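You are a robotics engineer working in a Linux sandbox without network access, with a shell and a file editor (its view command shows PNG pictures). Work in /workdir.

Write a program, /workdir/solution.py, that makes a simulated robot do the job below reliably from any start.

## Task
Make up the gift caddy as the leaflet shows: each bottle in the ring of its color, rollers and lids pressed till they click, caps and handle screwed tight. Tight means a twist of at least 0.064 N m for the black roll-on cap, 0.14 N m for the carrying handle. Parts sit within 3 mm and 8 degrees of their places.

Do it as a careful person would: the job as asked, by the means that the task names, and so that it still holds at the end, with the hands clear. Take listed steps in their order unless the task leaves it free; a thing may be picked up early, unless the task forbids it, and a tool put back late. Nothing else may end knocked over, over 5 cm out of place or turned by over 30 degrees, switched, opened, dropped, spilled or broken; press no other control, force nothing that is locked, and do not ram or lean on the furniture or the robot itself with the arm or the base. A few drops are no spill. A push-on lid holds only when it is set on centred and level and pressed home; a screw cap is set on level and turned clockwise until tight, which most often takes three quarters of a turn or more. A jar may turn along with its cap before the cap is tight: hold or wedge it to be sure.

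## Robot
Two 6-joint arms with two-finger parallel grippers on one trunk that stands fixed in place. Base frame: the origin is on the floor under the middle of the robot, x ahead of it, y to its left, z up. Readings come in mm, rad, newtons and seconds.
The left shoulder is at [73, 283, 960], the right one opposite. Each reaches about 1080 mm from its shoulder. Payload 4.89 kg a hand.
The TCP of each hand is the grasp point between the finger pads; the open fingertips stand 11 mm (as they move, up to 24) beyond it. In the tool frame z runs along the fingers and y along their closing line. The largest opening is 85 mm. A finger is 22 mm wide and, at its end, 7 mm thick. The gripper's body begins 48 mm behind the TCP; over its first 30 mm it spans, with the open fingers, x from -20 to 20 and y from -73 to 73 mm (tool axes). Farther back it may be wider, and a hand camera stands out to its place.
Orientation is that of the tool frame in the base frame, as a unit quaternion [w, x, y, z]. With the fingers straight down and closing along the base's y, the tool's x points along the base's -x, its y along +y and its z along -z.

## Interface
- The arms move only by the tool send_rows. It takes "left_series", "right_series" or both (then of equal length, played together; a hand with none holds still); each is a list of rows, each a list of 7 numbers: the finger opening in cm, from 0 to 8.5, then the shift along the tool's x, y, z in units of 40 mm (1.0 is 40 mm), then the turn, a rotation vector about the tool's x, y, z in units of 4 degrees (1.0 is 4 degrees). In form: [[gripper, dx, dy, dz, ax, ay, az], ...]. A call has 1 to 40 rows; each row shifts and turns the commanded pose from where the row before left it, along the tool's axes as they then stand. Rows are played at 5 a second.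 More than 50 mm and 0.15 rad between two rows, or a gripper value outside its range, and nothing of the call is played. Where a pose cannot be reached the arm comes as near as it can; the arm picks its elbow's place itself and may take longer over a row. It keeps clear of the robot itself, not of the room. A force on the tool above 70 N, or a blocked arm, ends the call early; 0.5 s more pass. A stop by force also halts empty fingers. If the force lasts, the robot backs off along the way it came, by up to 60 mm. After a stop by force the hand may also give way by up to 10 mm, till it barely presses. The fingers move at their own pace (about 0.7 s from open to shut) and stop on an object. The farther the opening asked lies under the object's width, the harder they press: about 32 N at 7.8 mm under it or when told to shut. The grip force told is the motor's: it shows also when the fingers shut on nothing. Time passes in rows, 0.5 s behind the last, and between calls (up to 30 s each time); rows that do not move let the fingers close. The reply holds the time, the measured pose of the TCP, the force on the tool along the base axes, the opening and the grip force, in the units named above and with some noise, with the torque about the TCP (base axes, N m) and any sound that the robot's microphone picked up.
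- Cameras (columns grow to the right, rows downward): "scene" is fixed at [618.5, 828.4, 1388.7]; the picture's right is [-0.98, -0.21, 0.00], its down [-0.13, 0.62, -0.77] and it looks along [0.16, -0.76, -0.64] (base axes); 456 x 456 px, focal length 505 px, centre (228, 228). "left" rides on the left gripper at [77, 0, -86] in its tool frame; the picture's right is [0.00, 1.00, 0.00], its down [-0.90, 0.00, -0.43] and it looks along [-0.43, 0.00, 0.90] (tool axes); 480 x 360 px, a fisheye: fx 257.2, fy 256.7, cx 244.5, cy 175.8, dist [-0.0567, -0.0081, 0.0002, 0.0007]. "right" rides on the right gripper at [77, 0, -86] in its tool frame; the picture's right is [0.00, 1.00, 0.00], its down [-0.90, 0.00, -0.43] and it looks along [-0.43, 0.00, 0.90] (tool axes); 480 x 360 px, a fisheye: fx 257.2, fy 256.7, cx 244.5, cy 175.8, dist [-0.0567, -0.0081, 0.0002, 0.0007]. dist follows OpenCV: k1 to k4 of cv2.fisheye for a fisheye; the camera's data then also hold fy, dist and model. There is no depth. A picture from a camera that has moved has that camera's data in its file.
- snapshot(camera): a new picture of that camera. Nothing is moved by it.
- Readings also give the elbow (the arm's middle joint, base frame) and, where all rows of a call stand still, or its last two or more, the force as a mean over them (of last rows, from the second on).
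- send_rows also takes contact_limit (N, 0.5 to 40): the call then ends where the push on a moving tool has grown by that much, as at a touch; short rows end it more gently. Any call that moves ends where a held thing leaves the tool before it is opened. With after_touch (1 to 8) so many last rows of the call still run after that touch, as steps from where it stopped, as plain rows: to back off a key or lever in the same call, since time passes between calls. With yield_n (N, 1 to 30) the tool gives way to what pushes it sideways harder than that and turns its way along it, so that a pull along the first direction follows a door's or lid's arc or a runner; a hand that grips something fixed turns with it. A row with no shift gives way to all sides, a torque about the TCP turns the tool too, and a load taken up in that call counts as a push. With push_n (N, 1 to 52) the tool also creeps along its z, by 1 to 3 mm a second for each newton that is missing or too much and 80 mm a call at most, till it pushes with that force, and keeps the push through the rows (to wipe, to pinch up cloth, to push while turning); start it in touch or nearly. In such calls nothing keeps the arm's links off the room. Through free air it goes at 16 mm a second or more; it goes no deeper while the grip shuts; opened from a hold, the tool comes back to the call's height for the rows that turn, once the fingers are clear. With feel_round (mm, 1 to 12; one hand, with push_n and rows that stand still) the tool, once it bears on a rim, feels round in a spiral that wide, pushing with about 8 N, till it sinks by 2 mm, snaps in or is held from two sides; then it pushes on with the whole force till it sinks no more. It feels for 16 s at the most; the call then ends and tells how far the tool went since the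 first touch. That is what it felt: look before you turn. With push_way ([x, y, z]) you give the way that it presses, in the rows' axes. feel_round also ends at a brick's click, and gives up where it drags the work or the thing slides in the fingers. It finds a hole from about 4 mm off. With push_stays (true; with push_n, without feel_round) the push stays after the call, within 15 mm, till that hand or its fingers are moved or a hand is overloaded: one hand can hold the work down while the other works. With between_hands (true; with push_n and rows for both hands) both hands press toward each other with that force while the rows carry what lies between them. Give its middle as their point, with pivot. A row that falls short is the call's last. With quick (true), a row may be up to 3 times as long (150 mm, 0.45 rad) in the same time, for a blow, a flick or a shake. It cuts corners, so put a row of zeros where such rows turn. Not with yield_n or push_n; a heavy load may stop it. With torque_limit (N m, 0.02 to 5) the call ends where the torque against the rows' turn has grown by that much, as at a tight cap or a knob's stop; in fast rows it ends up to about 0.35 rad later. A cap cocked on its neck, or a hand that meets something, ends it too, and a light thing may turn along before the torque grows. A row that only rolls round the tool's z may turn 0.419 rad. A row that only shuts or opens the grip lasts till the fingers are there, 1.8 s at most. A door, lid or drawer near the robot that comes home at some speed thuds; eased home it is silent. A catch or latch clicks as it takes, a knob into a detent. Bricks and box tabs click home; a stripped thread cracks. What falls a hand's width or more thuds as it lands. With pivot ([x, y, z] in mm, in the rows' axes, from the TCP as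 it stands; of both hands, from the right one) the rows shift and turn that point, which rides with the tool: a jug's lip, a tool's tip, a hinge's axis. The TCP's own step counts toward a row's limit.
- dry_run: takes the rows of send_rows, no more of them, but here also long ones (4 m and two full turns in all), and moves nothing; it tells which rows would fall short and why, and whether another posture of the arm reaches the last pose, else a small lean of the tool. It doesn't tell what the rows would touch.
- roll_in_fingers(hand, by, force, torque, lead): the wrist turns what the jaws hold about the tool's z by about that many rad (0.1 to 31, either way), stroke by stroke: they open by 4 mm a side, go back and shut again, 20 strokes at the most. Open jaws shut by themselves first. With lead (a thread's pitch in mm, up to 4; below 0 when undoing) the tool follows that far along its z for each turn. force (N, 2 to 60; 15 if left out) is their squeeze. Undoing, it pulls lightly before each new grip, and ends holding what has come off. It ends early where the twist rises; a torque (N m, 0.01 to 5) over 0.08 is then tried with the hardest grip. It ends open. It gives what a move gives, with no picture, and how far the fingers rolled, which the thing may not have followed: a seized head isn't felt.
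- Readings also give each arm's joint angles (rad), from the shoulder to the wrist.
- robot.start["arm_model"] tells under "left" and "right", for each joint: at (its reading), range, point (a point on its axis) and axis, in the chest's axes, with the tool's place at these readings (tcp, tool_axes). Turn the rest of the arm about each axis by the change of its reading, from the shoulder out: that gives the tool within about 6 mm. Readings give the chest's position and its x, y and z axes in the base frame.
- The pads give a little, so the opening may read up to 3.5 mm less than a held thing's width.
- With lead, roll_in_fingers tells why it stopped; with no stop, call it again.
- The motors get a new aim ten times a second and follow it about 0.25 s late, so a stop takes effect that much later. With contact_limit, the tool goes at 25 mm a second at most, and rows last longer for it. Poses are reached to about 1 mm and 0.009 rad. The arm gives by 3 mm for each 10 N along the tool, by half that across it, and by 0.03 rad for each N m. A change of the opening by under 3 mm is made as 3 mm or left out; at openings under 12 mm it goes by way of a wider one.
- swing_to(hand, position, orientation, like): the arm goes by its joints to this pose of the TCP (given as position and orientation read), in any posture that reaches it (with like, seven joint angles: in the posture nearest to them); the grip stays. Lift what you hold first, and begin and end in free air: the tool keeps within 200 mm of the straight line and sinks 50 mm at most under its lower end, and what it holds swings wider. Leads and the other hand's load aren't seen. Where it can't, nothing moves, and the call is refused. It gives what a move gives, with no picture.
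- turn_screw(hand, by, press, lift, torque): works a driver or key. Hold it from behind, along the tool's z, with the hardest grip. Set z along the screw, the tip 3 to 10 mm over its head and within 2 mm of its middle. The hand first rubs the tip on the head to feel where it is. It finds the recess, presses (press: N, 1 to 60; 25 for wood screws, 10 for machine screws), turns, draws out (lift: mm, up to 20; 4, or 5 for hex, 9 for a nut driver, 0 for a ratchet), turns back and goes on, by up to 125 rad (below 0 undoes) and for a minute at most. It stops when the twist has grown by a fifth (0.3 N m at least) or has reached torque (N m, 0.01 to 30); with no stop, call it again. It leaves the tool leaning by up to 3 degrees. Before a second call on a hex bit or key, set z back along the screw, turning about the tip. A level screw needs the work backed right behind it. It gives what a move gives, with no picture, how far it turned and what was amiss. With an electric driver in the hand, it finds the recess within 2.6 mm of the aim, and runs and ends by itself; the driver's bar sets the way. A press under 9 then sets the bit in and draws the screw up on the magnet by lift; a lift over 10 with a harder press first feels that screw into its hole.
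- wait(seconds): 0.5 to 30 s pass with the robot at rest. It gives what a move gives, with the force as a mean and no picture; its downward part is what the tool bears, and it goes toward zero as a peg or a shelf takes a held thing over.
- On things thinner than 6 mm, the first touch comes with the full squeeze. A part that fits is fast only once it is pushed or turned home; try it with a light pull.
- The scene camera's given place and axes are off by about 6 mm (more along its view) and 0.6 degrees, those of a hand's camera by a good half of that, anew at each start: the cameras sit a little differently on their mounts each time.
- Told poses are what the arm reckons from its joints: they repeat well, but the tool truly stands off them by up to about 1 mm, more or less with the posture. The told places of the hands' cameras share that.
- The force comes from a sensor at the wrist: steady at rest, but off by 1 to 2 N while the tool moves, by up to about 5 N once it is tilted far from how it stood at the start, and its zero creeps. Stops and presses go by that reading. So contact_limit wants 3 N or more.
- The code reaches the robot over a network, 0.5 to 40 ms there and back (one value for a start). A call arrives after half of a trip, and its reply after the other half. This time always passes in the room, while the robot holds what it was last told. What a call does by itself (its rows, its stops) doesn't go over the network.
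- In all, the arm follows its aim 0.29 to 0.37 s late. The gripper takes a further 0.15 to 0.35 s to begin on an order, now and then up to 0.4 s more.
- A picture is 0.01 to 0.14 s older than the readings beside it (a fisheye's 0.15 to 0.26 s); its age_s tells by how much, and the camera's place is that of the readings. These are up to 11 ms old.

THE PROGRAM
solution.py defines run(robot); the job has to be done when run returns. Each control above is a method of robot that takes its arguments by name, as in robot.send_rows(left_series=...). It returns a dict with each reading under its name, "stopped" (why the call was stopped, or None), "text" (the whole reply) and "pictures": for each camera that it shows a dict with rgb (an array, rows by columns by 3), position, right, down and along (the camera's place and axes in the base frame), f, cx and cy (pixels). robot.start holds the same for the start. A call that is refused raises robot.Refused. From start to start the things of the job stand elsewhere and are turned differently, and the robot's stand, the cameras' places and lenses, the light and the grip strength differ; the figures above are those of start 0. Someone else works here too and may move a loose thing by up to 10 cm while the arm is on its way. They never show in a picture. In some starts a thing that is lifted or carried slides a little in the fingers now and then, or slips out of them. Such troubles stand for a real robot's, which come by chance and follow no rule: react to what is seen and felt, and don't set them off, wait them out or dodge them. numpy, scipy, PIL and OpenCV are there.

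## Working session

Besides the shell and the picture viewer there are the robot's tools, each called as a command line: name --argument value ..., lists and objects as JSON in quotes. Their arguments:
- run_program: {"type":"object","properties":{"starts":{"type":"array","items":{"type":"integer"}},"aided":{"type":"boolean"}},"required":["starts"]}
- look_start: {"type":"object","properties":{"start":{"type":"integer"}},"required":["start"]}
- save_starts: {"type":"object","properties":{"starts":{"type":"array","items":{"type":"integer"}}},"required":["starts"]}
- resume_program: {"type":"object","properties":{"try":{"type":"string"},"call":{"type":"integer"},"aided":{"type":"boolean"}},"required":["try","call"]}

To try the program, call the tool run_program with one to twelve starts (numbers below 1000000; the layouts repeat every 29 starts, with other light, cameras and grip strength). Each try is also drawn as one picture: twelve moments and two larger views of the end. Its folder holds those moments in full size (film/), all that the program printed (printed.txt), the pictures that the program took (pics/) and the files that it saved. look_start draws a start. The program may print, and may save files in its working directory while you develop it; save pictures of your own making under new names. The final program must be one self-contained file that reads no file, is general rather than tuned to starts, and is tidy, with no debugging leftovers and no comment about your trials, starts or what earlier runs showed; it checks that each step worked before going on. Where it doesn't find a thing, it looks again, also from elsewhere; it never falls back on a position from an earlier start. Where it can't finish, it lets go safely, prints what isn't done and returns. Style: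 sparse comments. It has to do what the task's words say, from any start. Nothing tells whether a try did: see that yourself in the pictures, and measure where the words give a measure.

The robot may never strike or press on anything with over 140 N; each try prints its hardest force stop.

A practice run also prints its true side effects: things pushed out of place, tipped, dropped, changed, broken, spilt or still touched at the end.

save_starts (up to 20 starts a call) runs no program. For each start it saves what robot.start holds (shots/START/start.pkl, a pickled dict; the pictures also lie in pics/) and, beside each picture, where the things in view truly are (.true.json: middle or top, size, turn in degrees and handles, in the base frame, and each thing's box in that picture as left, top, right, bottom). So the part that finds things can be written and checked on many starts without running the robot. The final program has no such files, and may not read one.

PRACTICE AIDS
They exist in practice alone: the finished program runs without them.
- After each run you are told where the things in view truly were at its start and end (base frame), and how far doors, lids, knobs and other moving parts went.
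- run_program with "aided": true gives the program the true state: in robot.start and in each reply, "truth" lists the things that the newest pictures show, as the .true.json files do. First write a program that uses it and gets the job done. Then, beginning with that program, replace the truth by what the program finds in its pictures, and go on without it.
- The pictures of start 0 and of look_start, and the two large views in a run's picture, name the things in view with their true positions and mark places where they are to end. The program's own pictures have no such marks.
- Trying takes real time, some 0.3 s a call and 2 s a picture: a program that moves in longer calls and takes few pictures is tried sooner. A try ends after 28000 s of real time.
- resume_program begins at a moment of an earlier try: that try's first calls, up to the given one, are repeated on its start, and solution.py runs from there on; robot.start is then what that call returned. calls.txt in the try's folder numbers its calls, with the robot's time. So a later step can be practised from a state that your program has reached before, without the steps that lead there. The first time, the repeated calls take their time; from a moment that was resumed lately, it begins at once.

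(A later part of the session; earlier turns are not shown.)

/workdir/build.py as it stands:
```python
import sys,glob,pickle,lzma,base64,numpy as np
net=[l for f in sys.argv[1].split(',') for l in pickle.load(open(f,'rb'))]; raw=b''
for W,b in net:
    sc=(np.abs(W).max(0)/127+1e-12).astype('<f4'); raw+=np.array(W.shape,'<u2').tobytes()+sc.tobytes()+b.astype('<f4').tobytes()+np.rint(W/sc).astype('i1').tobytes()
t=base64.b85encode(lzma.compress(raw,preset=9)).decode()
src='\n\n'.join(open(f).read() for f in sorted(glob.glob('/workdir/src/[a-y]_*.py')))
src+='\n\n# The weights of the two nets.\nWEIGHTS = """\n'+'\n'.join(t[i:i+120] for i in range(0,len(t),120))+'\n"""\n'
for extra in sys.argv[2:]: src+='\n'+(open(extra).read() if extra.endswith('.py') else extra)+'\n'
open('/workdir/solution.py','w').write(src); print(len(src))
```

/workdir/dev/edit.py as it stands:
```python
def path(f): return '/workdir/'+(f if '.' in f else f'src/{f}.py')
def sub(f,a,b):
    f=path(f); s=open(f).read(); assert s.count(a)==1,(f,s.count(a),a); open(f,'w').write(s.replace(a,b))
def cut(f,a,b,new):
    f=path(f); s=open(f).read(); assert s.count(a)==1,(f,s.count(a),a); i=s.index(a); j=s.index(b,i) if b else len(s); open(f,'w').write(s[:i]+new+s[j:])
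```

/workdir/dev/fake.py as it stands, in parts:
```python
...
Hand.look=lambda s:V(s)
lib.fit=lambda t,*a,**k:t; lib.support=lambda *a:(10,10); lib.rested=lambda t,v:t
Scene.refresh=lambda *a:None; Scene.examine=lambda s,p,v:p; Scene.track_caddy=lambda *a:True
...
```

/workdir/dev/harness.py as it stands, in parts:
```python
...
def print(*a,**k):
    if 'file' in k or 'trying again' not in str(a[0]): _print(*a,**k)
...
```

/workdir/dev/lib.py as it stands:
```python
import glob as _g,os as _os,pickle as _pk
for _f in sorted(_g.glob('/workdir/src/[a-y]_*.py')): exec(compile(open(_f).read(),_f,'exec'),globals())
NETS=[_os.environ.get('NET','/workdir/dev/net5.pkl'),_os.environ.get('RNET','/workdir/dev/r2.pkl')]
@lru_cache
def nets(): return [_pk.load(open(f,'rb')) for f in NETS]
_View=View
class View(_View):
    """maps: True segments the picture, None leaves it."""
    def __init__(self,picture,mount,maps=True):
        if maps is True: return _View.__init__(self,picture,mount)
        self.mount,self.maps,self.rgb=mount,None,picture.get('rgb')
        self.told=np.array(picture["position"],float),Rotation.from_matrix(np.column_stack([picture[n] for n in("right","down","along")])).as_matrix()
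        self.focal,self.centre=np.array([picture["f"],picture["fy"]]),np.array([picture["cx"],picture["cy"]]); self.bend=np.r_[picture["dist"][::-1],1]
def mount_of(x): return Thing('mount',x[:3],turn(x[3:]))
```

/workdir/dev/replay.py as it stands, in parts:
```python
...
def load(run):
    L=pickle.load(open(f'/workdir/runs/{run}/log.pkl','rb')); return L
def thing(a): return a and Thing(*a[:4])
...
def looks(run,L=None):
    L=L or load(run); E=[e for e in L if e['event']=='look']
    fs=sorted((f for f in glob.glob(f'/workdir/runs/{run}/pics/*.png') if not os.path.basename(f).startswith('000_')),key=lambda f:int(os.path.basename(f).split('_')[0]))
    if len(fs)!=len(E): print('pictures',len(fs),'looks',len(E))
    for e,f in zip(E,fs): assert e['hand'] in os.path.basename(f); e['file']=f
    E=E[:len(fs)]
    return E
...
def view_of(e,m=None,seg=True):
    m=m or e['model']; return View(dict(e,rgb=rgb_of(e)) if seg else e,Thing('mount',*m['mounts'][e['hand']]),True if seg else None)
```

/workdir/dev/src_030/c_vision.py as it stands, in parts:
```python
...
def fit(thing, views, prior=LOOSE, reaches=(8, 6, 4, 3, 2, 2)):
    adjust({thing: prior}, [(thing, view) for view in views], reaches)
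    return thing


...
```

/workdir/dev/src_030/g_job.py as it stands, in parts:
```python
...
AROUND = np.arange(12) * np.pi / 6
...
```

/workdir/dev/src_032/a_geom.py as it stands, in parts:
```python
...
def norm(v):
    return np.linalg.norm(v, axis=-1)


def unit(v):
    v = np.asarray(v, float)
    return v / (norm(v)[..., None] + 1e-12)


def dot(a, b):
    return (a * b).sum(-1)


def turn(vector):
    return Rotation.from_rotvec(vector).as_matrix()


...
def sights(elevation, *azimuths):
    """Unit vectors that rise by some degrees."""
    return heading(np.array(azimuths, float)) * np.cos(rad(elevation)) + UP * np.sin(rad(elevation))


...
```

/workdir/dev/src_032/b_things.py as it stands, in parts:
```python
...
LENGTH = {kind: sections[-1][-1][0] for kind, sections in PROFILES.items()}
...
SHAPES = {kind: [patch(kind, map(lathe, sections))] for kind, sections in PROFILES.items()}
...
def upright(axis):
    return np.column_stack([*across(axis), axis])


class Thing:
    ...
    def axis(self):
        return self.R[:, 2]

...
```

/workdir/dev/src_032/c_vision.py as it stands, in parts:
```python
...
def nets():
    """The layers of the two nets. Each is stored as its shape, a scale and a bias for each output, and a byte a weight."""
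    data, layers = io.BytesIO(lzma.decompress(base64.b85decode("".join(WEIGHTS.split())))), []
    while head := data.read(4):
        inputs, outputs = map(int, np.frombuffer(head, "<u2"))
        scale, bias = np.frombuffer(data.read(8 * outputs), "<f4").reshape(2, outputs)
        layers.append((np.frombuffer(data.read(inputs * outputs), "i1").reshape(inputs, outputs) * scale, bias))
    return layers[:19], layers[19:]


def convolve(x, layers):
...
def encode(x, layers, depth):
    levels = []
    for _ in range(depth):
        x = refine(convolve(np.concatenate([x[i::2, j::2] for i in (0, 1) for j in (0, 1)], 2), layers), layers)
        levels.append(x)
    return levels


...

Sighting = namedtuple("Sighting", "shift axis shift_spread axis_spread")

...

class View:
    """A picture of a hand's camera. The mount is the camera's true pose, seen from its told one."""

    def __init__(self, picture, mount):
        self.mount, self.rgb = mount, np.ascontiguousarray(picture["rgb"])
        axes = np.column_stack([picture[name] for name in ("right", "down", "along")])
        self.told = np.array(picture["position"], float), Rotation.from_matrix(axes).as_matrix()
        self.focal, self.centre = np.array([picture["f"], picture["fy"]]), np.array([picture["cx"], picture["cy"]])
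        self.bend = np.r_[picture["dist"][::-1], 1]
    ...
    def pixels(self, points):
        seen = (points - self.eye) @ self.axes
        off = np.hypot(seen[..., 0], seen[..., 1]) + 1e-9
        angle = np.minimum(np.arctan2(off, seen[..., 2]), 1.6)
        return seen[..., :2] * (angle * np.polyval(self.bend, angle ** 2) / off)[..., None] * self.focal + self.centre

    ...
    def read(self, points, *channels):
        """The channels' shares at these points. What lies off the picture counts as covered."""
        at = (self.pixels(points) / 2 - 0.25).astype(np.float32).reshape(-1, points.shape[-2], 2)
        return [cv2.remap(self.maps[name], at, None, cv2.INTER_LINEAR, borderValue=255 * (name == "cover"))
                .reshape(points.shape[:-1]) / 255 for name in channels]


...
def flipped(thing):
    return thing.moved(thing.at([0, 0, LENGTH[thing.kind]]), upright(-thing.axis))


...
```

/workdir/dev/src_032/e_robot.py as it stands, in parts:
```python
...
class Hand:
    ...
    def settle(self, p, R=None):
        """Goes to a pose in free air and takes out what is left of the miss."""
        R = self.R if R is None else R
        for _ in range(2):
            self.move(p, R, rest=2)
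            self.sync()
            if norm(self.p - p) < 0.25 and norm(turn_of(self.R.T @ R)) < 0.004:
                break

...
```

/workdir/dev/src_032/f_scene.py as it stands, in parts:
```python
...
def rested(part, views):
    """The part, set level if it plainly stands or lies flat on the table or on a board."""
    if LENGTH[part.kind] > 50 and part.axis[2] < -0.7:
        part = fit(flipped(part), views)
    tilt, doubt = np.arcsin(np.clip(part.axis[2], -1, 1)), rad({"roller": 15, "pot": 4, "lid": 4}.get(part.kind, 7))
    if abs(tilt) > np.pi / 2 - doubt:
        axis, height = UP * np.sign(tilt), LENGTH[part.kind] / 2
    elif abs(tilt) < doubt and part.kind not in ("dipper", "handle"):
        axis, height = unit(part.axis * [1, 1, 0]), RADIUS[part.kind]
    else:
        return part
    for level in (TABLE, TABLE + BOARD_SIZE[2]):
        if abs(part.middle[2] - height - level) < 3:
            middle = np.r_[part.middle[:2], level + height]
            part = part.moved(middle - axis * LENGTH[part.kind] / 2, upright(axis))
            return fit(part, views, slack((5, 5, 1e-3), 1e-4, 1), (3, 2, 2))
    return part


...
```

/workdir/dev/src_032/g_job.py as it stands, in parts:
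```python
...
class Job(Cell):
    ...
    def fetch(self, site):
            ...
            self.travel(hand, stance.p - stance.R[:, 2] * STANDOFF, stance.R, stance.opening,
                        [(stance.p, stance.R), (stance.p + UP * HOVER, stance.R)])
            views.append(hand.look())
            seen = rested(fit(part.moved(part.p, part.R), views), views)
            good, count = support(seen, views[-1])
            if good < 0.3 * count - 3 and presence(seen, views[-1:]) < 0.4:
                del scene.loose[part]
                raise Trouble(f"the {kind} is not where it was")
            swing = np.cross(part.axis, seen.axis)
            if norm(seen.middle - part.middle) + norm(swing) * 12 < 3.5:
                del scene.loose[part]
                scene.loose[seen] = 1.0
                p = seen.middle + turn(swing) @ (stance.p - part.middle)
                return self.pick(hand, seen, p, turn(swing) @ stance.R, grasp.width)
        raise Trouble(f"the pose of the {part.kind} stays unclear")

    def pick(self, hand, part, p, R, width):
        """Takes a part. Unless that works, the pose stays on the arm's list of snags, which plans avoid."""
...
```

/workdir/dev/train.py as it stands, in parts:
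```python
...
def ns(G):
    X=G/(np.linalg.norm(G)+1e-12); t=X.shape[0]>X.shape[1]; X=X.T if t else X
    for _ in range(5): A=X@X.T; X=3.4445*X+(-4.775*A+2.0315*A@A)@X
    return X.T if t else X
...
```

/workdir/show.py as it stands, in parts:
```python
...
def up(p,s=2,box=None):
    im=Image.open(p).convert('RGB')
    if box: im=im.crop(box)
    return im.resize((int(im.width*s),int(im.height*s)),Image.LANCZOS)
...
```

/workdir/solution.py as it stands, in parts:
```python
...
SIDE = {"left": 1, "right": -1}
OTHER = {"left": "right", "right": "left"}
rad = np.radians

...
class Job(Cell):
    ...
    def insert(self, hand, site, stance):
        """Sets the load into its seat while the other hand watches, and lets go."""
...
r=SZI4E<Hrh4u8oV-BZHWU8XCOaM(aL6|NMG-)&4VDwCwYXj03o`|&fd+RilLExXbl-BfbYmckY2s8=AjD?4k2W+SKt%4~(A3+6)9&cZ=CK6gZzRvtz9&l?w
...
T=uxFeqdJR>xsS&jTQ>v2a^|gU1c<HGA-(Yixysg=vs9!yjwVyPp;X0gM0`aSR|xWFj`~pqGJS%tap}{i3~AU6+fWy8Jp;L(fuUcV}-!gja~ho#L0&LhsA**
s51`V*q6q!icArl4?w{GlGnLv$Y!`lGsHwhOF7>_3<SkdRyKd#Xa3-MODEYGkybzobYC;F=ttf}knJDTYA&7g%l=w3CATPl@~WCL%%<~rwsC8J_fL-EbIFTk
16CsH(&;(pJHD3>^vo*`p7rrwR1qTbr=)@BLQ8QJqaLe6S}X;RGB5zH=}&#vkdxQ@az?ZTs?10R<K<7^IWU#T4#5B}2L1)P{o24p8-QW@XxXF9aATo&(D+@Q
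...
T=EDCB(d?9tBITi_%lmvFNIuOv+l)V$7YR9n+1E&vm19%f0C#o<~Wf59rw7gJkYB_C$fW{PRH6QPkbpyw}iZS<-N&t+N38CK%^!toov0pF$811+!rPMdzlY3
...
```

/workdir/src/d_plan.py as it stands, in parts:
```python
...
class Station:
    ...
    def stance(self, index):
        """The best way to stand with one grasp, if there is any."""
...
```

View /workdir/v/a.png

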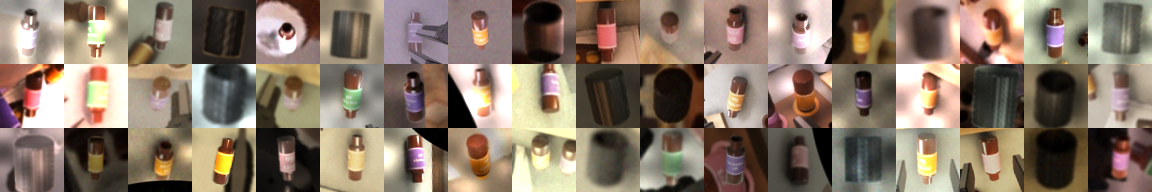

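```bash
cd /workdir/dev; export OPENBLAS_NUM_THREADS=1; (python trainw.py w3.pkl 1300 0.008 w2b.pkl > w3.log 2>&1 &) ; python - <<'E'
from edit import *
sub('c_vision','"""The layers of the two nets. Each is stored as its shape, a scale and a bias for each output, and a byte a weight."""','"""The layers of the three nets. Each is stored as its shape, a scale and a bias for each output, and a byte a weight."""')
sub('c_vision','return layers[:19], layers[19:]','return layers[:19], layers[19:32], layers[32:]')
cut('c_vision','Sighting = namedtuple','class View:','''def cutout(view, point, right, down):
    """64 x 64 pixels round a point. Right and down are the steps in space from one to the next."""
    steps = np.arange(64)[:, None] - 31.5
    at = view.pixels(point + steps * right + steps[:, None] * down)
    crop = cv2.remap(view.rgb, at.astype(np.float32), None, cv2.INTER_CUBIC).astype(np.float32)
    return (crop - 0.7 * crop.mean((0, 1))) / 48


def judge(net, crop):
    layers = iter(nets()[net])
    return convolve(encode(crop, layers, 6)[-1], layers)[0, 0]


Sighting = namedtuple("Sighting", "shift axis shift_spread axis_spread")


def sight_roller(point, view):
    """The second net: how far a roller lies beside the line of sight to a point, and its axis. It looks both ways up."""
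    frame = upright(unit(point - view.eye))
    crop = cutout(view, point, *0.6 * frame.T[:2])
    mean = np.mean([judge(1, crop[::way, ::way]) * np.r_[[way] * 4, 1, 1, 1] for way in (1, -1)], 0)
    return Sighting(frame[:, :2] @ mean[:2], frame @ unit(mean[2:5]), *np.exp(mean[5:]))


def pointing(part, views):
    """The third net: how surely a bottle or cap points the way that its pose says. A clear view gives 5 or -5."""
    if part.kind not in ("bottle", "cap"):
        return np.inf
    vote, inner = 0.0, part.at(SHAPES[part.kind][0].inner)
    for view in views:
        sight = unit(part.middle - view.eye)
        nearer = -np.copysign(1, dot(part.axis, sight))
        right = nearer * unit(np.cross(sight, part.axis)) * LENGTH[part.kind] / 48
        crop = cutout(view, part.middle, right, np.cross(sight, right))
        weight = view.read(inner, part.kind)[0].mean() ** 2 * min(1, 230 / norm(part.middle - view.eye)) ** 2
        vote += weight * nearer * (judge(2, crop) + judge(2, crop[:, ::-1]))[0] / 2
    return vote


''')
sub('f_scene','''    """The part, set level if it plainly stands or lies flat on the table or on a board."""
    if LENGTH[part.kind] > 50 and part.axis[2] < -0.7:
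        part = fit(flipped(part), views)
''','''    """The part the right way round, and set level if it plainly stands or lies flat on the table or on a board."""
    steep = LENGTH[part.kind] > 50 and abs(part.axis[2]) > 0.7
    if (part.axis[2] if steep else pointing(part, views)) < 0:
        part = fit(flipped(part), views)
''')
sub('g_job','''        for _ in range(2):
            wanted = sights(50, *bearing + (AROUND if abs(part.axis[2]) > 0.9 else
                                            np.array([0.6, -0.6, np.pi + 0.6, np.pi - 0.6])))
            views.append''','''        wanted = sights(50, *bearing + (AROUND if abs(part.axis[2]) > 0.9 else np.array([0.6, -0.6, 2.54, -2.54])))
        while len(views) < 2 or len(views) < 4 and abs(pointing(part, views)) < 6:
            views.append''')
sub('g_job','''            if norm(seen.middle - part.middle) + norm(swing) * 12 < 3.5:''','''            if norm(seen.middle - part.middle) + norm(seen.axis - part.axis) * 12 < 3.5:''')
sub('g_job','''            swing = np.cross(part.axis, seen.axis)
            if''','''            if''')
sub('g_job','''                p = seen.middle + turn(swing) @ (stance.p - part.middle)
                return self.pick(hand, seen, p, turn(swing) @ stance.R, grasp.width)''','''                swing = turn(np.cross(part.axis, seen.axis))
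                return self.pick(hand, seen, seen.middle + swing @ (stance.p - part.middle), swing @ stance.R, grasp.width)''')
s=open('lib.py').read().replace("'/workdir/dev/net5.pkl'),_os.environ.get('RNET','/workdir/dev/r2.pkl')]","'/workdir/dev/net6.pkl'),_os.environ.get('RNET','/workdir/dev/r3.pkl'),_os.environ.get('WNET','/workdir/dev/w3.pkl')]"); open('lib.py','w').write(s)
s=open('fake.py').read().replace("lib.rested=lambda t,v:t","lib.rested=lambda t,v:t; lib.pointing=lambda *a:9"); open('fake.py','w').write(s)
s=open('../build.py').read().replace('two nets','three nets'); open('../build.py','w').write(s)
E
python -c "
import pickle
print([len(pickle.load(open(f,'rb'))) for f in('net6.pkl','r3.pkl','w2b.pkl')])"; cat evpick.py; cat ev.py; cat replay.py
```

```text
[19, 13, 13]
# re-runs examine on the looks before each pick
import sys
from replay import *
tl=lambda a:np.degrees(np.arccos(np.clip(a[2],-1,1)))
kind=sys.argv[1]; rows=[]
for run in sorted(os.listdir('/workdir/runs')):
    if not any(a in run for a in sys.argv[2:]) or not os.path.exists(f'/workdir/runs/{run}/log.pkl'): continue
    L=load(run); looks(run,L); recent=[]
    for e in L:
        if e['event']=='advance': recent=[]; part=None
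        if e['event']=='look' and e['tag']=='fetch': recent.append(e)
        if len(recent)==2 and e is recent[-1]:
            c=e['position']+e['along']*190; m=e['model']
            def off(a): return sum(norm(np.cross(thing(a).middle-x['position'],unit(x['along']*np.cos(.105)-x['down']*np.sin(.105)))) for x in recent)
            part=thing(min(m['loose'],key=off))
            if part.kind!=kind: continue
            j=job_at(e); V=[view_of(x) for x in recent]; part=min(j.scene.loose,key=lambda t:norm(t.middle-part.middle)); mid=part.middle
            T=[x for x in e['truth'] if x['name'].endswith(kind) and norm(x['centre']-mid)<25]; x=T and min(T,key=lambda x:norm(x['centre']-mid))
            new=j.scene.examine(part,V)
            if not new or not x:
                print(run[9:],'%.0f'%e['t'],'found' if new else 'none','truth',x and (x['centre'],x['tilt']),mid.round()); continue
            d=new.middle-x['centre']; dy=(np.degrees(azimuth(new.axis))-x['yaw'])%180-90; rows.append([*d,tl(new.axis)-x['tilt'],dy if abs(x['tilt']-90)<3 else 0,agreement(new,V)])
            if norm(d)>2 or abs(rows[-1][3])>5 or abs(rows[-1][4])>12: print(run[9:],'%.0f'%e['t'],np.round(rows[-1],1),x['centre'],x['tilt'])
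print(len(rows),np.mean(rows,0).round(2),np.percentile(np.abs(rows),[10,50,90],axis=0).round(2))
# python ev.py run t0 t1 [cols] : the looks between two times; raw crop | net | model, round the load (or the picture's middle)
import sys
from replay import *
from label import PAL
from show import grid
def panel(e,after,size=220,span=32,centre=None):
    v=view_of(e); rgb=rgb_of(e); m=after['model']; j=job_at(dict(after,state=e['state']))
    loads=[h.carried() for h in j.hands if h.load]
    c=centre if centre is not None else loads[0].middle if loads else v.eye+v.axes[:,2]*170
    z=unit(c-v.eye); x=unit(np.cross(v.axes[:,1],z)); y=np.cross(z,x); g=(np.arange(size)+.5-size/2)*2*span/size
    P=c+g[None,:,None]*x+g[:,None,None]*y; uv=v.pixels(P).astype(np.float32); im=cv2.remap(rgb,uv,None,cv2.INTER_CUBIC); im=np.ascontiguousarray((255*(im/255.)**.8).astype(np.uint8))
    b=im.copy(); d=norm(c-v.eye)
    for n in PARTS+('face','hollow'):
        k=cv2.remap(v.maps[n],uv/2-.25,None,cv2.INTER_LINEAR)>127; cv2.drawContours(b,cv2.findContours(k.astype(np.uint8),cv2.RETR_LIST,cv2.CHAIN_APPROX_NONE)[0],-1,PAL[n] if n!='face' else (0,255,0),1)
    for t in loads+[j.scene.seat(s) for s in j.scene.seated]+list(j.scene.loose):
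        if norm(t.middle-c)>span*2+40: continue
        Q=outline(t,SHAPES[t.kind][0],v.eye)[0]-v.eye; u=np.c_[Q@x,Q@y]/(Q@z)[:,None]*d*size/2/span+size/2-.5
        for q in np.rint(u).astype(int): cv2.circle(b,tuple(map(int,q)),1,(255,255,0),-1)
    cv2.putText(im,'%.0f %s %s'%(e['t'],e['hand'][0],e['tag']),(2,12),0,.42,(255,255,255),1)
    return Image.fromarray(np.hstack([im,b]))
if __name__=='__main__':
    run=sys.argv[1]; L=load(run); E=looks(run,L); t0,t1=map(float,sys.argv[2:4]); span=float(os.environ.get('S',32)); C=os.environ.get('C'); ims=[]
    for e in E:
        if t0<=e['t']<=t1:
            i=[k for k,x in enumerate(L) if x is e][0]; after=next(x for x in L[i+1:] if x['event']!='look' and (x['event']!='read_load' or e['tag']=='pick'))
            if after['t']>e['t']+2: after=e
            ims.append(panel(e,after,span=span,centre=C and np.array(eval(C),float) if C else None))
            h=[h for h in HANDS if e['model']['loads'][h]]
            if h:
                k=e['model']['loads'][h[0]][0]; c=job_at(dict(after,state=e['state'])).hands[h[0]=='right']
                if c.load: c=c.carried(); print('%.0f'%e['t'],e['hand'],c.middle.round(1),c.axis.round(2),[(t['centre'],t['tilt']) for t in e['truth'] if t['name'].endswith(k) and norm(t['centre']-c.middle)<50])
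    grid(ims[:16],int(sys.argv[4]) if len(sys.argv)>4 else 3).save('/workdir/v/a.png')
from lib import *
import pickle,json,glob,os
from PIL import Image
START=pickle.load(open(sorted(glob.glob('/workdir/shots/*/start.pkl'))[0],'rb'))
def load(run):
    L=pickle.load(open(f'/workdir/runs/{run}/log.pkl','rb')); return L
def thing(a): return a and Thing(*a[:4])
class FakeRobot:
    class Refused(Exception): pass
    def __init__(s,state): s.start=dict(START); s.start.update(state)
def job_at(e):
    j=Job(FakeRobot(e['state'])); m=e['model']; s=j.scene
    s.caddy=thing(m['caddy']); s.boards=[*map(thing,m['boards'])]; s.leaflet=thing(m['leaflet']); s.loose={thing(a):1. for a in m['loose']}
    s.seated={Site(*k):v.copy() for k,v in m['seated'].items()}; s.bounds=m['bounds']; j.done={Site(*k) for k in m['done']}
    s.bare=m.get('bare')
    for h in j.hands: h.load=thing(m['loads'][h.name]); h.mount.p,h.mount.R=m['mounts'][h.name]
    return j
def looks(run,L=None):
    L=L or load(run); E=[e for e in L if e['event']=='look']
    fs=sorted((f for f in glob.glob(f'/workdir/runs/{run}/pics/*.png') if not os.path.basename(f).startswith('000_')),key=lambda f:int(os.path.basename(f).split('_')[0]))
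    if len(fs)!=len(E): print('pictures',len(fs),'looks',len(E))
    for e,f in zip(E,fs): assert e['hand'] in os.path.basename(f); e['file']=f
    E=E[:len(fs)]
    return E
def rgb_of(e): return np.array(Image.open(e['file']).convert('RGB'))
def view_of(e,m=None,seg=True):
    m=m or e['model']; return View(dict(e,rgb=rgb_of(e)) if seg else e,Thing('mount',*m['mounts'][e['hand']]),True if seg else None)
```

```bash
cd /workdir/dev; cat w3.log; ps aux | grep "python " | grep -v grep | cut -c1-150; grep -n "pointing" ../src/*.py; sed -n '/def fetch/,/def pick/p' ../src/g_job.py
```

```text
1 0.00 [0.062 0.069]
6659 0.25 [0.045 0.07 ]
13617 0.50 [0.038 0.06 ]
18973 0.75 [0.028 0.046]
24107 [0.017 0.03 ]
   ('bottle', 'lie', False) 758 wrong 0 [1.5 5.2 5.4 5.5]
   ('bottle', 'lie', True) 638 wrong 0 [4.3 5.2 5.4 5.5]
   ('bottle', 'stand', True) 424 wrong 0 [1.1 4.6 5.4 5.5]
   ('cap', 'lie', False) 216 wrong 0 [2.6 5.2 5.5 5.6]
   ('cap', 'lie', True) 283 wrong 0 [2.  5.2 5.5 5.6]
   ('cap', 'stand', True) 856 wrong 1 [-1.1  5.2  5.4  5.5]
../src/c_vision.py:73:def pointing(part, views):
../src/f_scene.py:39:    if (part.axis[2] if steep else pointing(part, views)) < 0:
../src/g_job.py:248:        while len(views) < 2 or len(views) < 4 and abs(pointing(part, views)) < 6:
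    def fetch(self, site):
        """Looks closely at a part for the site and picks it up."""
        scene = self.scene
        _, hand, part = self.choose(self.find(site), site)
        onward, bearing, views = site if self.suits(part, site) else None, azimuth(part.axis), []
        wanted = sights(50, *bearing + (AROUND if abs(part.axis[2]) > 0.9 else np.array([0.6, -0.6, 2.54, -2.54])))
        while len(views) < 2 or len(views) < 4 and abs(pointing(part, views)) < 6:
            views.append(self.look_at(hand, part.middle, wanted, (165, 190, 230), views))
        scene.boards = [fit(board, views, slack((1, 1, 1e-3), 1e-5, 0.01), (6, 4, 3))
                        if norm(board.p - part.p) < 220 else board for board in scene.boards]
        for _ in range(3):
            kind, middle = part.kind, part.middle
            part = scene.examine(part, views)
            scene.refresh(views, middle)
            if not part:
                raise Trouble(f"the {kind} is not where it was")
            if onward and not self.suits(part, site):
                raise Trouble("the bottle has another colour")
            (_, grasp, (stance, *_)), hand, part = self.choose([part], onward)
            self.travel(hand, stance.p - stance.R[:, 2] * STANDOFF, stance.R, stance.opening,
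                        [(stance.p, stance.R), (stance.p + UP * HOVER, stance.R)])
            views.append(hand.look())
            seen = rested(fit(part.moved(part.p, part.R), views), views)
            good, count = support(seen, views[-1])
            if good < 0.3 * count - 3 and presence(seen, views[-1:]) < 0.4:
                del scene.loose[part]
                raise Trouble(f"the {kind} is not where it was")
            if norm(seen.middle - part.middle) + norm(seen.axis - part.axis) * 12 < 3.5:
                del scene.loose[part]
                scene.loose[seen] = 1.0
                swing = turn(np.cross(part.axis, seen.axis))
                return self.pick(hand, seen, seen.middle + swing @ (stance.p - part.middle), swing @ stance.R, grasp.width)
        raise Trouble(f"the pose of the {part.kind} stays unclear")

    def pick(self, hand, part, p, R, width):
```

```bash
cd /workdir/dev; export OPENBLAS_NUM_THREADS=1; cat > evw.py <<'E'
# the way net's vote on each picked bottle and cap, over the looks before the pick
import sys
from replay import *
rows=[]
for run in sorted(os.listdir('/workdir/runs')):
    if not any(a in run for a in sys.argv[1:]) or not os.path.exists(f'/workdir/runs/{run}/log.pkl'): continue
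    L=load(run); looks(run,L); recent=[]
    for e in L:
        if e['event'] in('advance','let_go'): recent=[]
        if e['event']=='look' and e['tag']=='fetch': recent.append(e)
        if e['event']=='pick' and e['part'][0] in('bottle','cap'):
            t=thing(e['part']); V=[view_of(x) for x in recent[-5:]]; v=[pointing(t,[u]) for u in V]; rows.append((t.kind,abs(t.axis[2])<.7,sum(v[:2]),sum(v)))
            if sum(v[:2])<6 or min(v)<-.5: print(run[9:],'%.0f'%e['t'],t.kind,t.axis.round(1),np.round(v,1),'rested',rested(t,V).axis.round(1),flush=True)
for k in sorted({r[:2] for r in rows}): a=np.abs([r[2:] for r in rows if r[:2]==k]); print(k,len(a),np.percentile(a,[0,10,50],axis=0).round(1).T.tolist())
E
python evw.py 032 > evw1.log 2>&1 & python evw.py 033 > evw2.log 2>&1; wait; cat evw1.log evw2.log; python fake.py 58
```

```text
127 384 bottle [-0.7  0.7  0. ] [-5.4 -5.5 -4.7] rested [ 0.7 -0.7 -0. ]
131 324 bottle [-0. -1. -0.] [-5.  -5.3 -5.7] rested [ 0.  1. -0.]
('bottle', np.False_) 38 [[10.1, 10.7, 10.9], [15.6, 16.0, 16.4]]
('bottle', np.True_) 21 [[10.0, 10.1, 10.4], [15.0, 15.2, 15.6]]
('cap', np.False_) 45 [[10.1, 10.5, 10.9], [15.6, 15.9, 16.2]]
('cap', np.True_) 1 [[10.4, 10.4, 10.4], [15.4, 15.4, 15.4]]
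201 234 cap [ 0. -0.  1.] [1.3 1.6 5.4 5.5 4.1] rested [ 0. -0.  1.]
204 322 cap [ 0.1 -1.  -0. ] [-5.4 -5.5 -5.3] rested [-0.1  1.   0. ]
('bottle', np.False_) 35 [[9.2, 10.8, 11.0], [14.8, 15.6, 16.3]]
('bottle', np.True_) 11 [[10.0, 10.1, 10.6], [15.3, 15.4, 16.1]]
('cap', np.False_) 34 [[2.9, 10.3, 10.9], [10.6, 14.8, 16.1]]
('cap', np.True_) 2 [[9.5, 9.6, 10.2], [14.7, 14.9, 15.4]]
The caddy is made up.
58 calls 548 sim 1183 cpu 34 layovers r strokes 2.1 2.1 0.8 1.2 5.2 detours 2 0
```

```bash
cd /workdir/src; cat d_plan.py
```

```text
# ---------------------------------------------------------------- planning

SOLID = np.dtype([("p", "f4", 3), ("R", "f4", (3, 3)), ("half", "f4", 3), ("round", "?"), ("extent", "f4", 3)])
Grasp = namedtuple("Grasp", "p R width cost")
Stance = namedtuple("Stance", "cost p R opening")
Plan = namedtuple("Plan", "cost grasp stances")
Strokes = namedtuple("Strokes", "cost grasp first last")

# Where the pads may close on a part: from height, to height, width.
GRIPS = {
    "bottle": [(0, 57, 26)], "roller": [(8, 17.5, 16)], "cap": [(0, 31, 25.6)], "pot": [(0, 35, 44)],
    "lid": [(0, 12, 49.5)], "dipper": [(63.5, 84.5, 22), (0, 62, 9.2)], "handle": [(17, 112, 12), (118, 131, 31)],
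}
PINCHES = {"bottle": [75, 90], "roller": [30, 45, 60, 75, 90], "cap": [45, 60, 75, 90], "pot": [90], "lid": [90]}
STANDOFF, HOVER, TRAVEL_ROOM, STROKE_PLAY = 55.0, 40.0, 20.0, 10.0
CRUISE, LOADED_CRUISE = TABLE + 105, TABLE + 45
SPINS = turn(UP * (np.arange(24) * np.pi / 12)[:, None])


def solid(p, R, half, is_round=False):
    return np.array([(p, R, half, is_round, abs(R) @ half)], SOLID)


def box(low, high):
    return solid(np.add(low, high) / 2, np.eye(3), np.subtract(high, low) / 2)


def solids_of(thing):
    def post(at, low, high, radius):
        return solid(thing.at([*at, (low + high) / 2]), thing.R, [radius, radius, (high - low) / 2], True)

    if thing.kind in PARTS:
        return np.hstack([post((0, 0), cut[0][0], cut[-1][0], max(r for _, r in cut)) for cut in PROFILES[thing.kind]])
    if thing.kind == "leaflet":
        # The fingertips may reach into the corner at its foot. Farther up it is given more and more room.
        half = np.array([40, LEAFLET_HALF_WIDTH + 12, np.hypot(*LEAFLET[1]) / 2 + 12])
        R = thing.R @ turn([0, np.arctan2(*LEAFLET[1]) - 0.04, 0])
        return solid(thing.at([1.5, 0, 0]) + R @ [half[0], 0, half[2] - 12], R, half)
    size = CADDY_SIZE if thing.kind == "caddy" else BOARD_SIZE
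    return np.hstack([solid(thing.p, thing.R, size)] + [
        post(at, size[2], size[2] + height, radius) for at, radius, height in STANDS.get(thing.kind, ())])


def room(balls, solids, others=None, most=TRAVEL_ROOM + 5):
    """The least distance from each set of balls to the solids and to other balls."""
    flat = np.ascontiguousarray(balls.reshape(-1, 4).T, np.float32)
    centres, radii = flat[:3], flat[3]
    low, high = (centres - radii).min(1) - most, (centres + radii).max(1) + most
    least = radii + most
    for p, R, half, is_round, _ in solids[((solids["p"] + solids["extent"] > low)
                                           & (solids["p"] - solids["extent"] < high)).all(1)]:
        off = abs(R.T @ centres - (p @ R)[:, None])
        if is_round:
            off[1] = np.sqrt(off[0] ** 2 + off[1] ** 2)
            off, half = off[1:], half[1:]
        off = np.maximum(off - half[:, None], 0)
        least = np.minimum(least, np.sqrt((off * off).sum(0)))
    if others is not None:
        near = others[((others[:, :3] + others[:, 3:] > low) & (others[:, :3] - others[:, 3:] < high)).all(1)]
        if len(near):
            least = np.minimum(least, (cdist(centres.T, near[:, :3]) - near[:, 3]).min(1))
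    return (least - radii).reshape(balls.shape[:-1]).min(-1)


def skin(part):
    """Small balls that cover a part."""
    rings = [(h, np.interp(h, *zip(*cut))) for cut in PROFILES[part.kind]
             for h in np.linspace(cut[0][0], cut[-1][0], 2 + int(cut[-1][0] - cut[0][0]) // 12)]
    points = part.at(lathe(rings)[::2])
    return np.column_stack([points, np.ones(len(points))])


def sweep_room(arm, p, R, sweep, solids, others=None):
    """The room along short straight moves, each (opening, back along the tool, up), and the joints' margin."""
    at = np.array([p - R[..., 2] * back + UP * up for _, back, up in sweep])
    q, margin = arm.joints(at, np.broadcast_to(R, at.shape + (3,)))
    hand = np.array([carry(hand_balls(round(opening)), here, R) for (opening, _, _), here in zip(sweep, at)])
    groups = hand[..., :-BODY_BALLS, :], hand[..., -BODY_BALLS:, :], arm.balls(q)
    return np.min([room(balls, solids, others, 8) for balls in groups], (0, 1)), margin.min(0)


def strain(clear, margin):
    """A cost that grows as the room or the joints' margin shrinks."""
    cost = 2 / np.clip(clear + 0.5, 0.1, 8) + 0.05 / np.clip(margin + 0.02, 0.01, 0.3)
    return np.where((clear > 0.4) & (margin > 0.01), cost, np.inf)


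@lru_cache
def grasps(kind):
    """Tool poses in the part's frame. Each stands for all its turns about the part's axis."""
    found, own = {}, solids_of(Thing(kind, np.zeros(3), np.eye(3)))
    for low, high, width in GRIPS[kind]:
        tip, line = fingertip(width), np.arange(low, high, 0.25)[:, None] * UP
        for lean in rad(np.arange(-180, 180, 15)):
            R = downward(0, lean)
            shallow = (width / 2 - 1.8 - PAD_HALF_WIDTH * abs(np.cos(lean))) / max(abs(np.sin(lean)), 0.1)
            heights = np.arange(low - 3, high + 5, max(2, (high - low) / 8))
            for depth, height in itertools.product({np.clip(shallow, -6, 12), 6, 12}, heights):
                p = UP * height - R[:, 2] * (tip - depth)
                x, _, z = ((line - p) @ R).T
                contact = np.sum((abs(x) < PAD_HALF_WIDTH) & (z < tip) & (z > tip - PAD_LENGTH)) / 4
                if contact > 6.5 and room(carry(hand_balls(round(width) + 3), p, R), own) > 0.8:
                    cost = 10 / min(contact, 22) + abs(height - LENGTH[kind] / 2) / 200
                    found[lean, *np.round(p)] = Grasp(p, R, width, cost)
    return [*found.values(), *pinches(kind)]


def pinches(kind):
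    """Grasps from end to end or on the slant, to get a short part out of a corner."""
    corners = np.array([(0, side * r, h) for cut in PROFILES[kind] for h, r in cut for side in (-1, 1)])
    for slant in rad(PINCHES.get(kind, [])):
        tilted = turn([slant, 0, 0])
        reach = corners @ tilted[:, 1]
        ends, width = corners[[reach.argmin(), reach.argmax()]], round(np.ptp(reach))
        middle = ends.mean(0) if slant < 1.5 else UP * LENGTH[kind] / 2
        for lean, aside, short in itertools.product(np.arange(12 if slant < 1.5 else 1) * np.pi / 6, (-6, -3, 0, 3, 6), (0, 3)):
            R = tilted @ turn([0, lean, 0])
            depth = min(RADIUS[kind] - 2.5, 12) - short
            yield Grasp(middle + R @ [aside, 0, depth - fingertip(width)], R, width, 3.5 - slant + abs(aside) / 6 + short)


def grasp_of(load, width):
    """The grasp by which a hand holds its load, which is given in the tool's frame."""
    return Grasp(-load.p @ load.R, load.R.T, width, 0.0)


class Station:
    """The ways in which an arm can take a part from one pose, or leave it there."""

    def __init__(self, arm, part, solids, choice=None, others=None, rise=HOVER):
        self.arm, self.solids, self.others, self.rise, self.known = arm, solids, others, rise, {}
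        self.grasps = choice or grasps(part.kind)
        spins = part.R @ SPINS
        self.p = part.p + np.einsum("sij,gj->gsi", spins, [grasp.p for grasp in self.grasps])
        self.R = spins @ np.array([grasp.R for grasp in self.grasps])[:, None]
        self.ease, self.least = np.full((2, *self.p.shape[:2]), np.inf)
        widths = np.array([[grasp.width] for grasp in self.grasps])
        for width in np.unique(widths):
            able = (widths == width) & (self.R[..., 2, 2] < -0.15)
            p, R, balls = self.p[able], self.R[able], hand_balls(round(width))
            if able.any():
                q, margin = arm.joints(p, R)
                tips = balls[(balls[:, 2] > fingertip(width) - 8) & (balls[:, 0] != 0)]
                clear = np.minimum(room(carry(tips, p, R), solids, most=8), room(carry(balls[-3:], p, R), solids, most=8))
                snags = sum((norm(p - at) < 12) & ((R * axes).sum((1, 2)) > 2.8) for at, axes in arm.snags)
                self.ease[able] = 2 * (1 + R[:, 2, 2]) + 0.05 * abs(q[:, 5]) + 1.5 * snags
                self.least[able] = self.ease[able] + strain(clear, margin)

    def stance(self, index):
        """The best way to stand with one grasp, if there is any."""
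        if index not in self.known:
            width, best, order = self.grasps[index].width, None, np.argsort(self.least[index])
            for spins in np.split(order, 6):
                spins = spins[self.least[index, spins] < (best.cost - 0.1 if best else np.inf)]
                if not len(spins):
                    break
                p, R = self.p[index, spins], self.R[index, spins]
                shut = self.check(p, R, [(width, 0, self.rise * f) for f in (0, 0.35, 1)])
                for play in np.minimum((18, 10, 5), 85 - width) if np.isfinite(strain(*shut)).any() else ():
                    clear, margin = np.minimum(shut, self.check(p, R, [
                        (width + play, back, 0) for back in (0, 12, 28, STANDOFF)]))
                    costs = self.ease[index, spins] + strain(np.minimum(clear, play / 2), margin)
                    i = costs.argmin()
                    if costs[i] < (best.cost if best else np.inf):
                        best = Stance(costs[i], p[i], R[i], width + play)
            self.known[index] = best
        return self.known[index]

    def check(self, p, R, sweep):
        return sweep_room(self.arm, p, R, sweep, self.solids, self.others)


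def best_plan(*stations, limit=12.0):
    """The grasp that serves all the stations best, with its stance at each."""
    bounds = sum(station.least.min(1) for station in stations) + [grasp.cost for grasp in stations[0].grasps]
    best = None
    for count, index in enumerate(np.argsort(bounds)):
        if bounds[index] + 0.01 * count >= limit:
            break
        if all(station.stance(index) for station in stations):
            grasp, stances = stations[0].grasps[index], [station.stance(index) for station in stations]
            cost = grasp.cost + sum(stance.cost for stance in stances)
            if cost < limit:
                best, limit = Plan(cost, grasp, stances), cost
    return best


def resting_poses(part, spot):
    """The ways in which a part can be left on a spot of the table."""
    kind = part.kind
    standing = [part.moved(spot, np.eye(3))] * (kind not in ("dipper", "handle"))
    return standing + slanted_poses(part, spot, 0)


def slanted_poses(part, spot, slope):
    """The part, touching a spot of the table, with its axis at a slope towards each of eight sides."""
    poses = [part.moved(spot, upright(axis)) for axis in sights(slope, *np.arange(8) * np.pi / 4)]
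    return [pose.moved(pose.p + np.r_[(spot - pose.middle)[:2], spot[2] - skin(pose)[:, 2].min()], pose.R) for pose in poses]


def holds(arm, bottle, solids):
    """The stances in which a hand can hold a seated bottle from the side, the best first."""
    width, found = GRIPS["bottle"][0][2], []
    for lean, height in itertools.product(rad([50, 56, 62, 68, -62, -70, -78, -86]), (36, 46)):
        R = SPINS @ downward(0, lean)
        p = bottle.at(UP * height) - R[..., 2] * (fingertip(width) - 10)
        sweep = [(width, 0, 0)] + [(width + STROKE_PLAY, back, 0) for back in (0, 12, 28, STANDOFF)]
        costs = strain(*sweep_room(arm, p, R, sweep, solids)) + R[:, 2, 2] ** 2
        found += [Stance(*stance, width + STROKE_PLAY) for stance in zip(costs, p, R) if np.isfinite(stance[0])]
    return sorted(found, key=lambda stance: stance.cost)


def presses(kind):
    """Poses of the shut fingertips on the middle of a part's top."""
    found = []
    for lean in rad([0, 10, -10, 20, -20, 30, -30]):
        R = downward(0, lean)
        edge = -np.sign(R[2, 0]) * (kind == "lid" and lean != 0) * PAD_HALF_WIDTH
        found.append(Grasp(UP * LENGTH[kind] - R @ [edge, 0, fingertip(0)], R, 0, 3 * abs(lean)))
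    return found


def spun(grasp, foot, angle):
    """The tool's pose for a grasp on an upright part, turned about its axis."""
    spin = turn(UP * angle)
    return foot + spin @ grasp.p, spin @ grasp.R


def strokes(arm, part, solids, hindrances):
    """For each set of balls to keep clear of, the best strokes, clockwise from the first angle to the last."""
    angles = -np.arange(48) * np.pi / 24
    spins, ways = part.R @ turn(UP * angles[:, None]), []
    low, high, width = GRIPS[part.kind][-1]
    sweep = [(width, 0, -5), (width + STROKE_PLAY, 0, 0), (width + STROKE_PLAY, 0, HOVER)]
    for lean in rad([0, 8, -8, 15, -15, 23, -23, 30, -30]):
        R = downward(0, lean)
        depth = min(high - low + 3, 20)
        grasp = Grasp(UP * (high - depth) - R[:, 2] * (fingertip(width) - 3 * abs(lean)), R, width, 4 * abs(lean))
        p, R = part.p + spins @ grasp.p, spins @ grasp.R
        ways.append((grasp, p, R, *sweep_room(arm, p, R, sweep, solids)))
    for others in hindrances:
        best = Strokes(np.inf, None, 0, 0)
        for grasp, p, R, clear, margin in ways:
            able, clear = np.isfinite(strain(clear - 2, margin - 0.02)), clear.copy()
            if able.any() and grasp.cost < best.cost:
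                clear[able] = np.minimum(clear[able], sweep_room(arm, p[able], R[able], sweep[:2], solids[:0], others)[0] - 1)
                costs = np.tile(strain(clear - 2, margin - 0.02), 2)
                for count in (3, 4, 6, 9, 12, 16, 22, 30, 40):
                    worst = grasp.cost + 16 / count + sliding_window_view(costs, count + 1).max(1)[:48]
                    if worst.min() < best.cost:
                        first = angles[worst.argmin()]
                        best = Strokes(worst.min(), grasp, first, first + count * angles[1])
        yield best


def lookouts(arm, target, distances):
    """Tool poses whose camera sees the target clear of the fingers, with their eyes and joints."""
    yaw, pitch, distance = np.array(list(itertools.product(
        np.arange(16) * np.pi / 8, rad(np.arange(-60, 76, 15)), distances))).T
    R = turn(UP * yaw[:, None]) @ turn([0, -1, 0] * pitch[:, None]) @ downward()
    lean = CAMERA_LEAN - rad(6)
    eye = target - R @ [-np.sin(lean), 0, np.cos(lean)] * distance[:, None]
    p = eye - R @ CAMERA_AT
    q, margin = arm.joints(p, R)
    able = margin > 0.06
    return p[able], R[able], eye[able], q[able]


def legs(arm, stops):
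    return [np.linspace(a, b, 2 + int(max(abs(b - a).max() / 0.04, norm(arm.pose(a)[0] - arm.pose(b)[0]) / 12)))
            for a, b in zip(stops, stops[1:]) if abs(b - a).max() > 1e-4]


def route(arm, start, goal, balls, solids, others, cruise):
    """Legs of joint angles from one pose to another. The balls are given in the tool frame."""
    def measure(q):
        p, R = arm.pose(q)
        hand, (solved, margin) = carry(balls, p, R), arm.joints(p, R)
        clear = np.minimum(room(hand, solids, others), room(arm.balls(q), solids, others))
        return p, (hand[..., 2] - hand[..., 3]).min(1), clear, margin - abs(solved - q).max(1)

    def free(stops, rising=0.0):
        """Whether a way keeps its distance. Near its ends it may be as low and as close as they are."""
        p, lowest, clear, margin = measure(np.vstack([stops[0], *legs(arm, stops)]))
        away = p[:, None] - ends
        floor = (end_lowest + 3 * rising * (norm(away[..., :2]) - 15) - 3).min(1)
        need = (end_clear + rising * norm(away) - 1).min(1)
        return (margin.min() > min(0, *end_margin) - 1e-4 and (lowest >= np.minimum(floor, cruise)).all()
                and (clear >= np.minimum(need, TRAVEL_ROOM)).all())

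    def raised(p, R, level):
        places = np.r_[p[:2], level] + unit((arm.base - p) * [1, 1, 0]) * np.arange(0, 120, 10)[:, None]
        q, margin = arm.joints(places, np.tile(R, (len(places), 1, 1)))
        return q[(margin > 0.02).argmax()]

    first, last = arm.joints(*start)[0], arm.joints(*goal)[0]
    ends, end_lowest, end_clear, end_margin = measure(np.array([first, last]))
    tries = [()]
    for level in ends[:, 2].max() + np.array([0, 15, 30, 50, 70, 100, 150, 210]):
        a, b = raised(*start, level), raised(*goal, level)
        tries += [(a,), (b,), (a, b)]
    for rising, vias in itertools.product((0.25, 0), tries):
        if free([first, *vias, last], rising):
            return legs(arm, [first, *vias, last])
    stops = detour(first, last, free)
    return stops and legs(arm, stops)


def detour(first, last, free):
    """Grows a tree of free steps from either end till the two meet."""
    trees, random = ([[first]], [[last]]), np.random.default_rng()
    for i in range(500):
        aim = first + (last - first) * random.random(6) + random.normal([0, -0.3, 0.3, 0, 0, 0], 0.6)
        path = min(trees[i % 2], key=lambda path: norm(path[-1] - aim))
        path = path + [path[-1] + unit(aim - path[-1]) * random.uniform(0.1, 0.6)]
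        if free(path[-2:]):
            trees[i % 2].append(path)
            back = min(trees[1 - i % 2], key=lambda back: norm(back[-1] - path[-1]))
            if free([path[-1], back[-1]]):
                stops = back + path[::-1] if i % 2 else path + back[::-1]
                for k in range(len(stops) - 2, 0, -1):
                    if free([stops[k - 1], stops[k + 1]]):
                        del stops[k]
                return stops
    return None
```

```bash
cd /workdir/dev; export OPENBLAS_NUM_THREADS=1; python - <<'E'
from edit import *
sub('a_geom','OTHER = {"left": "right", "right": "left"}\n','')
open('lib.py','a').write('\nOTHER={"left":"right","right":"left"}\n')
E
grep -n "OTHER" ../src/*.py harness.py; mkdir -p ../ds/c; for f in ../ds/b/033_*.npy ../ds/b/033_*.pkl; do ln -sf $(realpath $f) ../ds/c/; done
cd ..; python build.py dev/net6.pkl,dev/r3.pkl,dev/w3.pkl dev/harness.py; rm -rf dev/src_034; cp -r src dev/src_034
python - <<'E'
import sys,pickle; sys.path.insert(0,'/workdir/dev')
import numpy as np, os
os.chdir('/tmp'); ns={}; exec(open('/workdir/solution.py').read(),ns); print([len(n) for n in ns['nets']()])
E
cd dev; nohup python train.py net7.pkl 4200 0.005 net6.pkl ../ds/a:0.8 ../ds/b ../ds/c:0.6 > t7.log 2>&1 &
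sleep 20; cat /workdir/dev/t7.log
```

```text
581269
[19, 13, 13]
11996 pictures
1 0.00 65 81 94 68 23 116 314 30 21 157 21 1038 48 35 44 77 41 76 149
```

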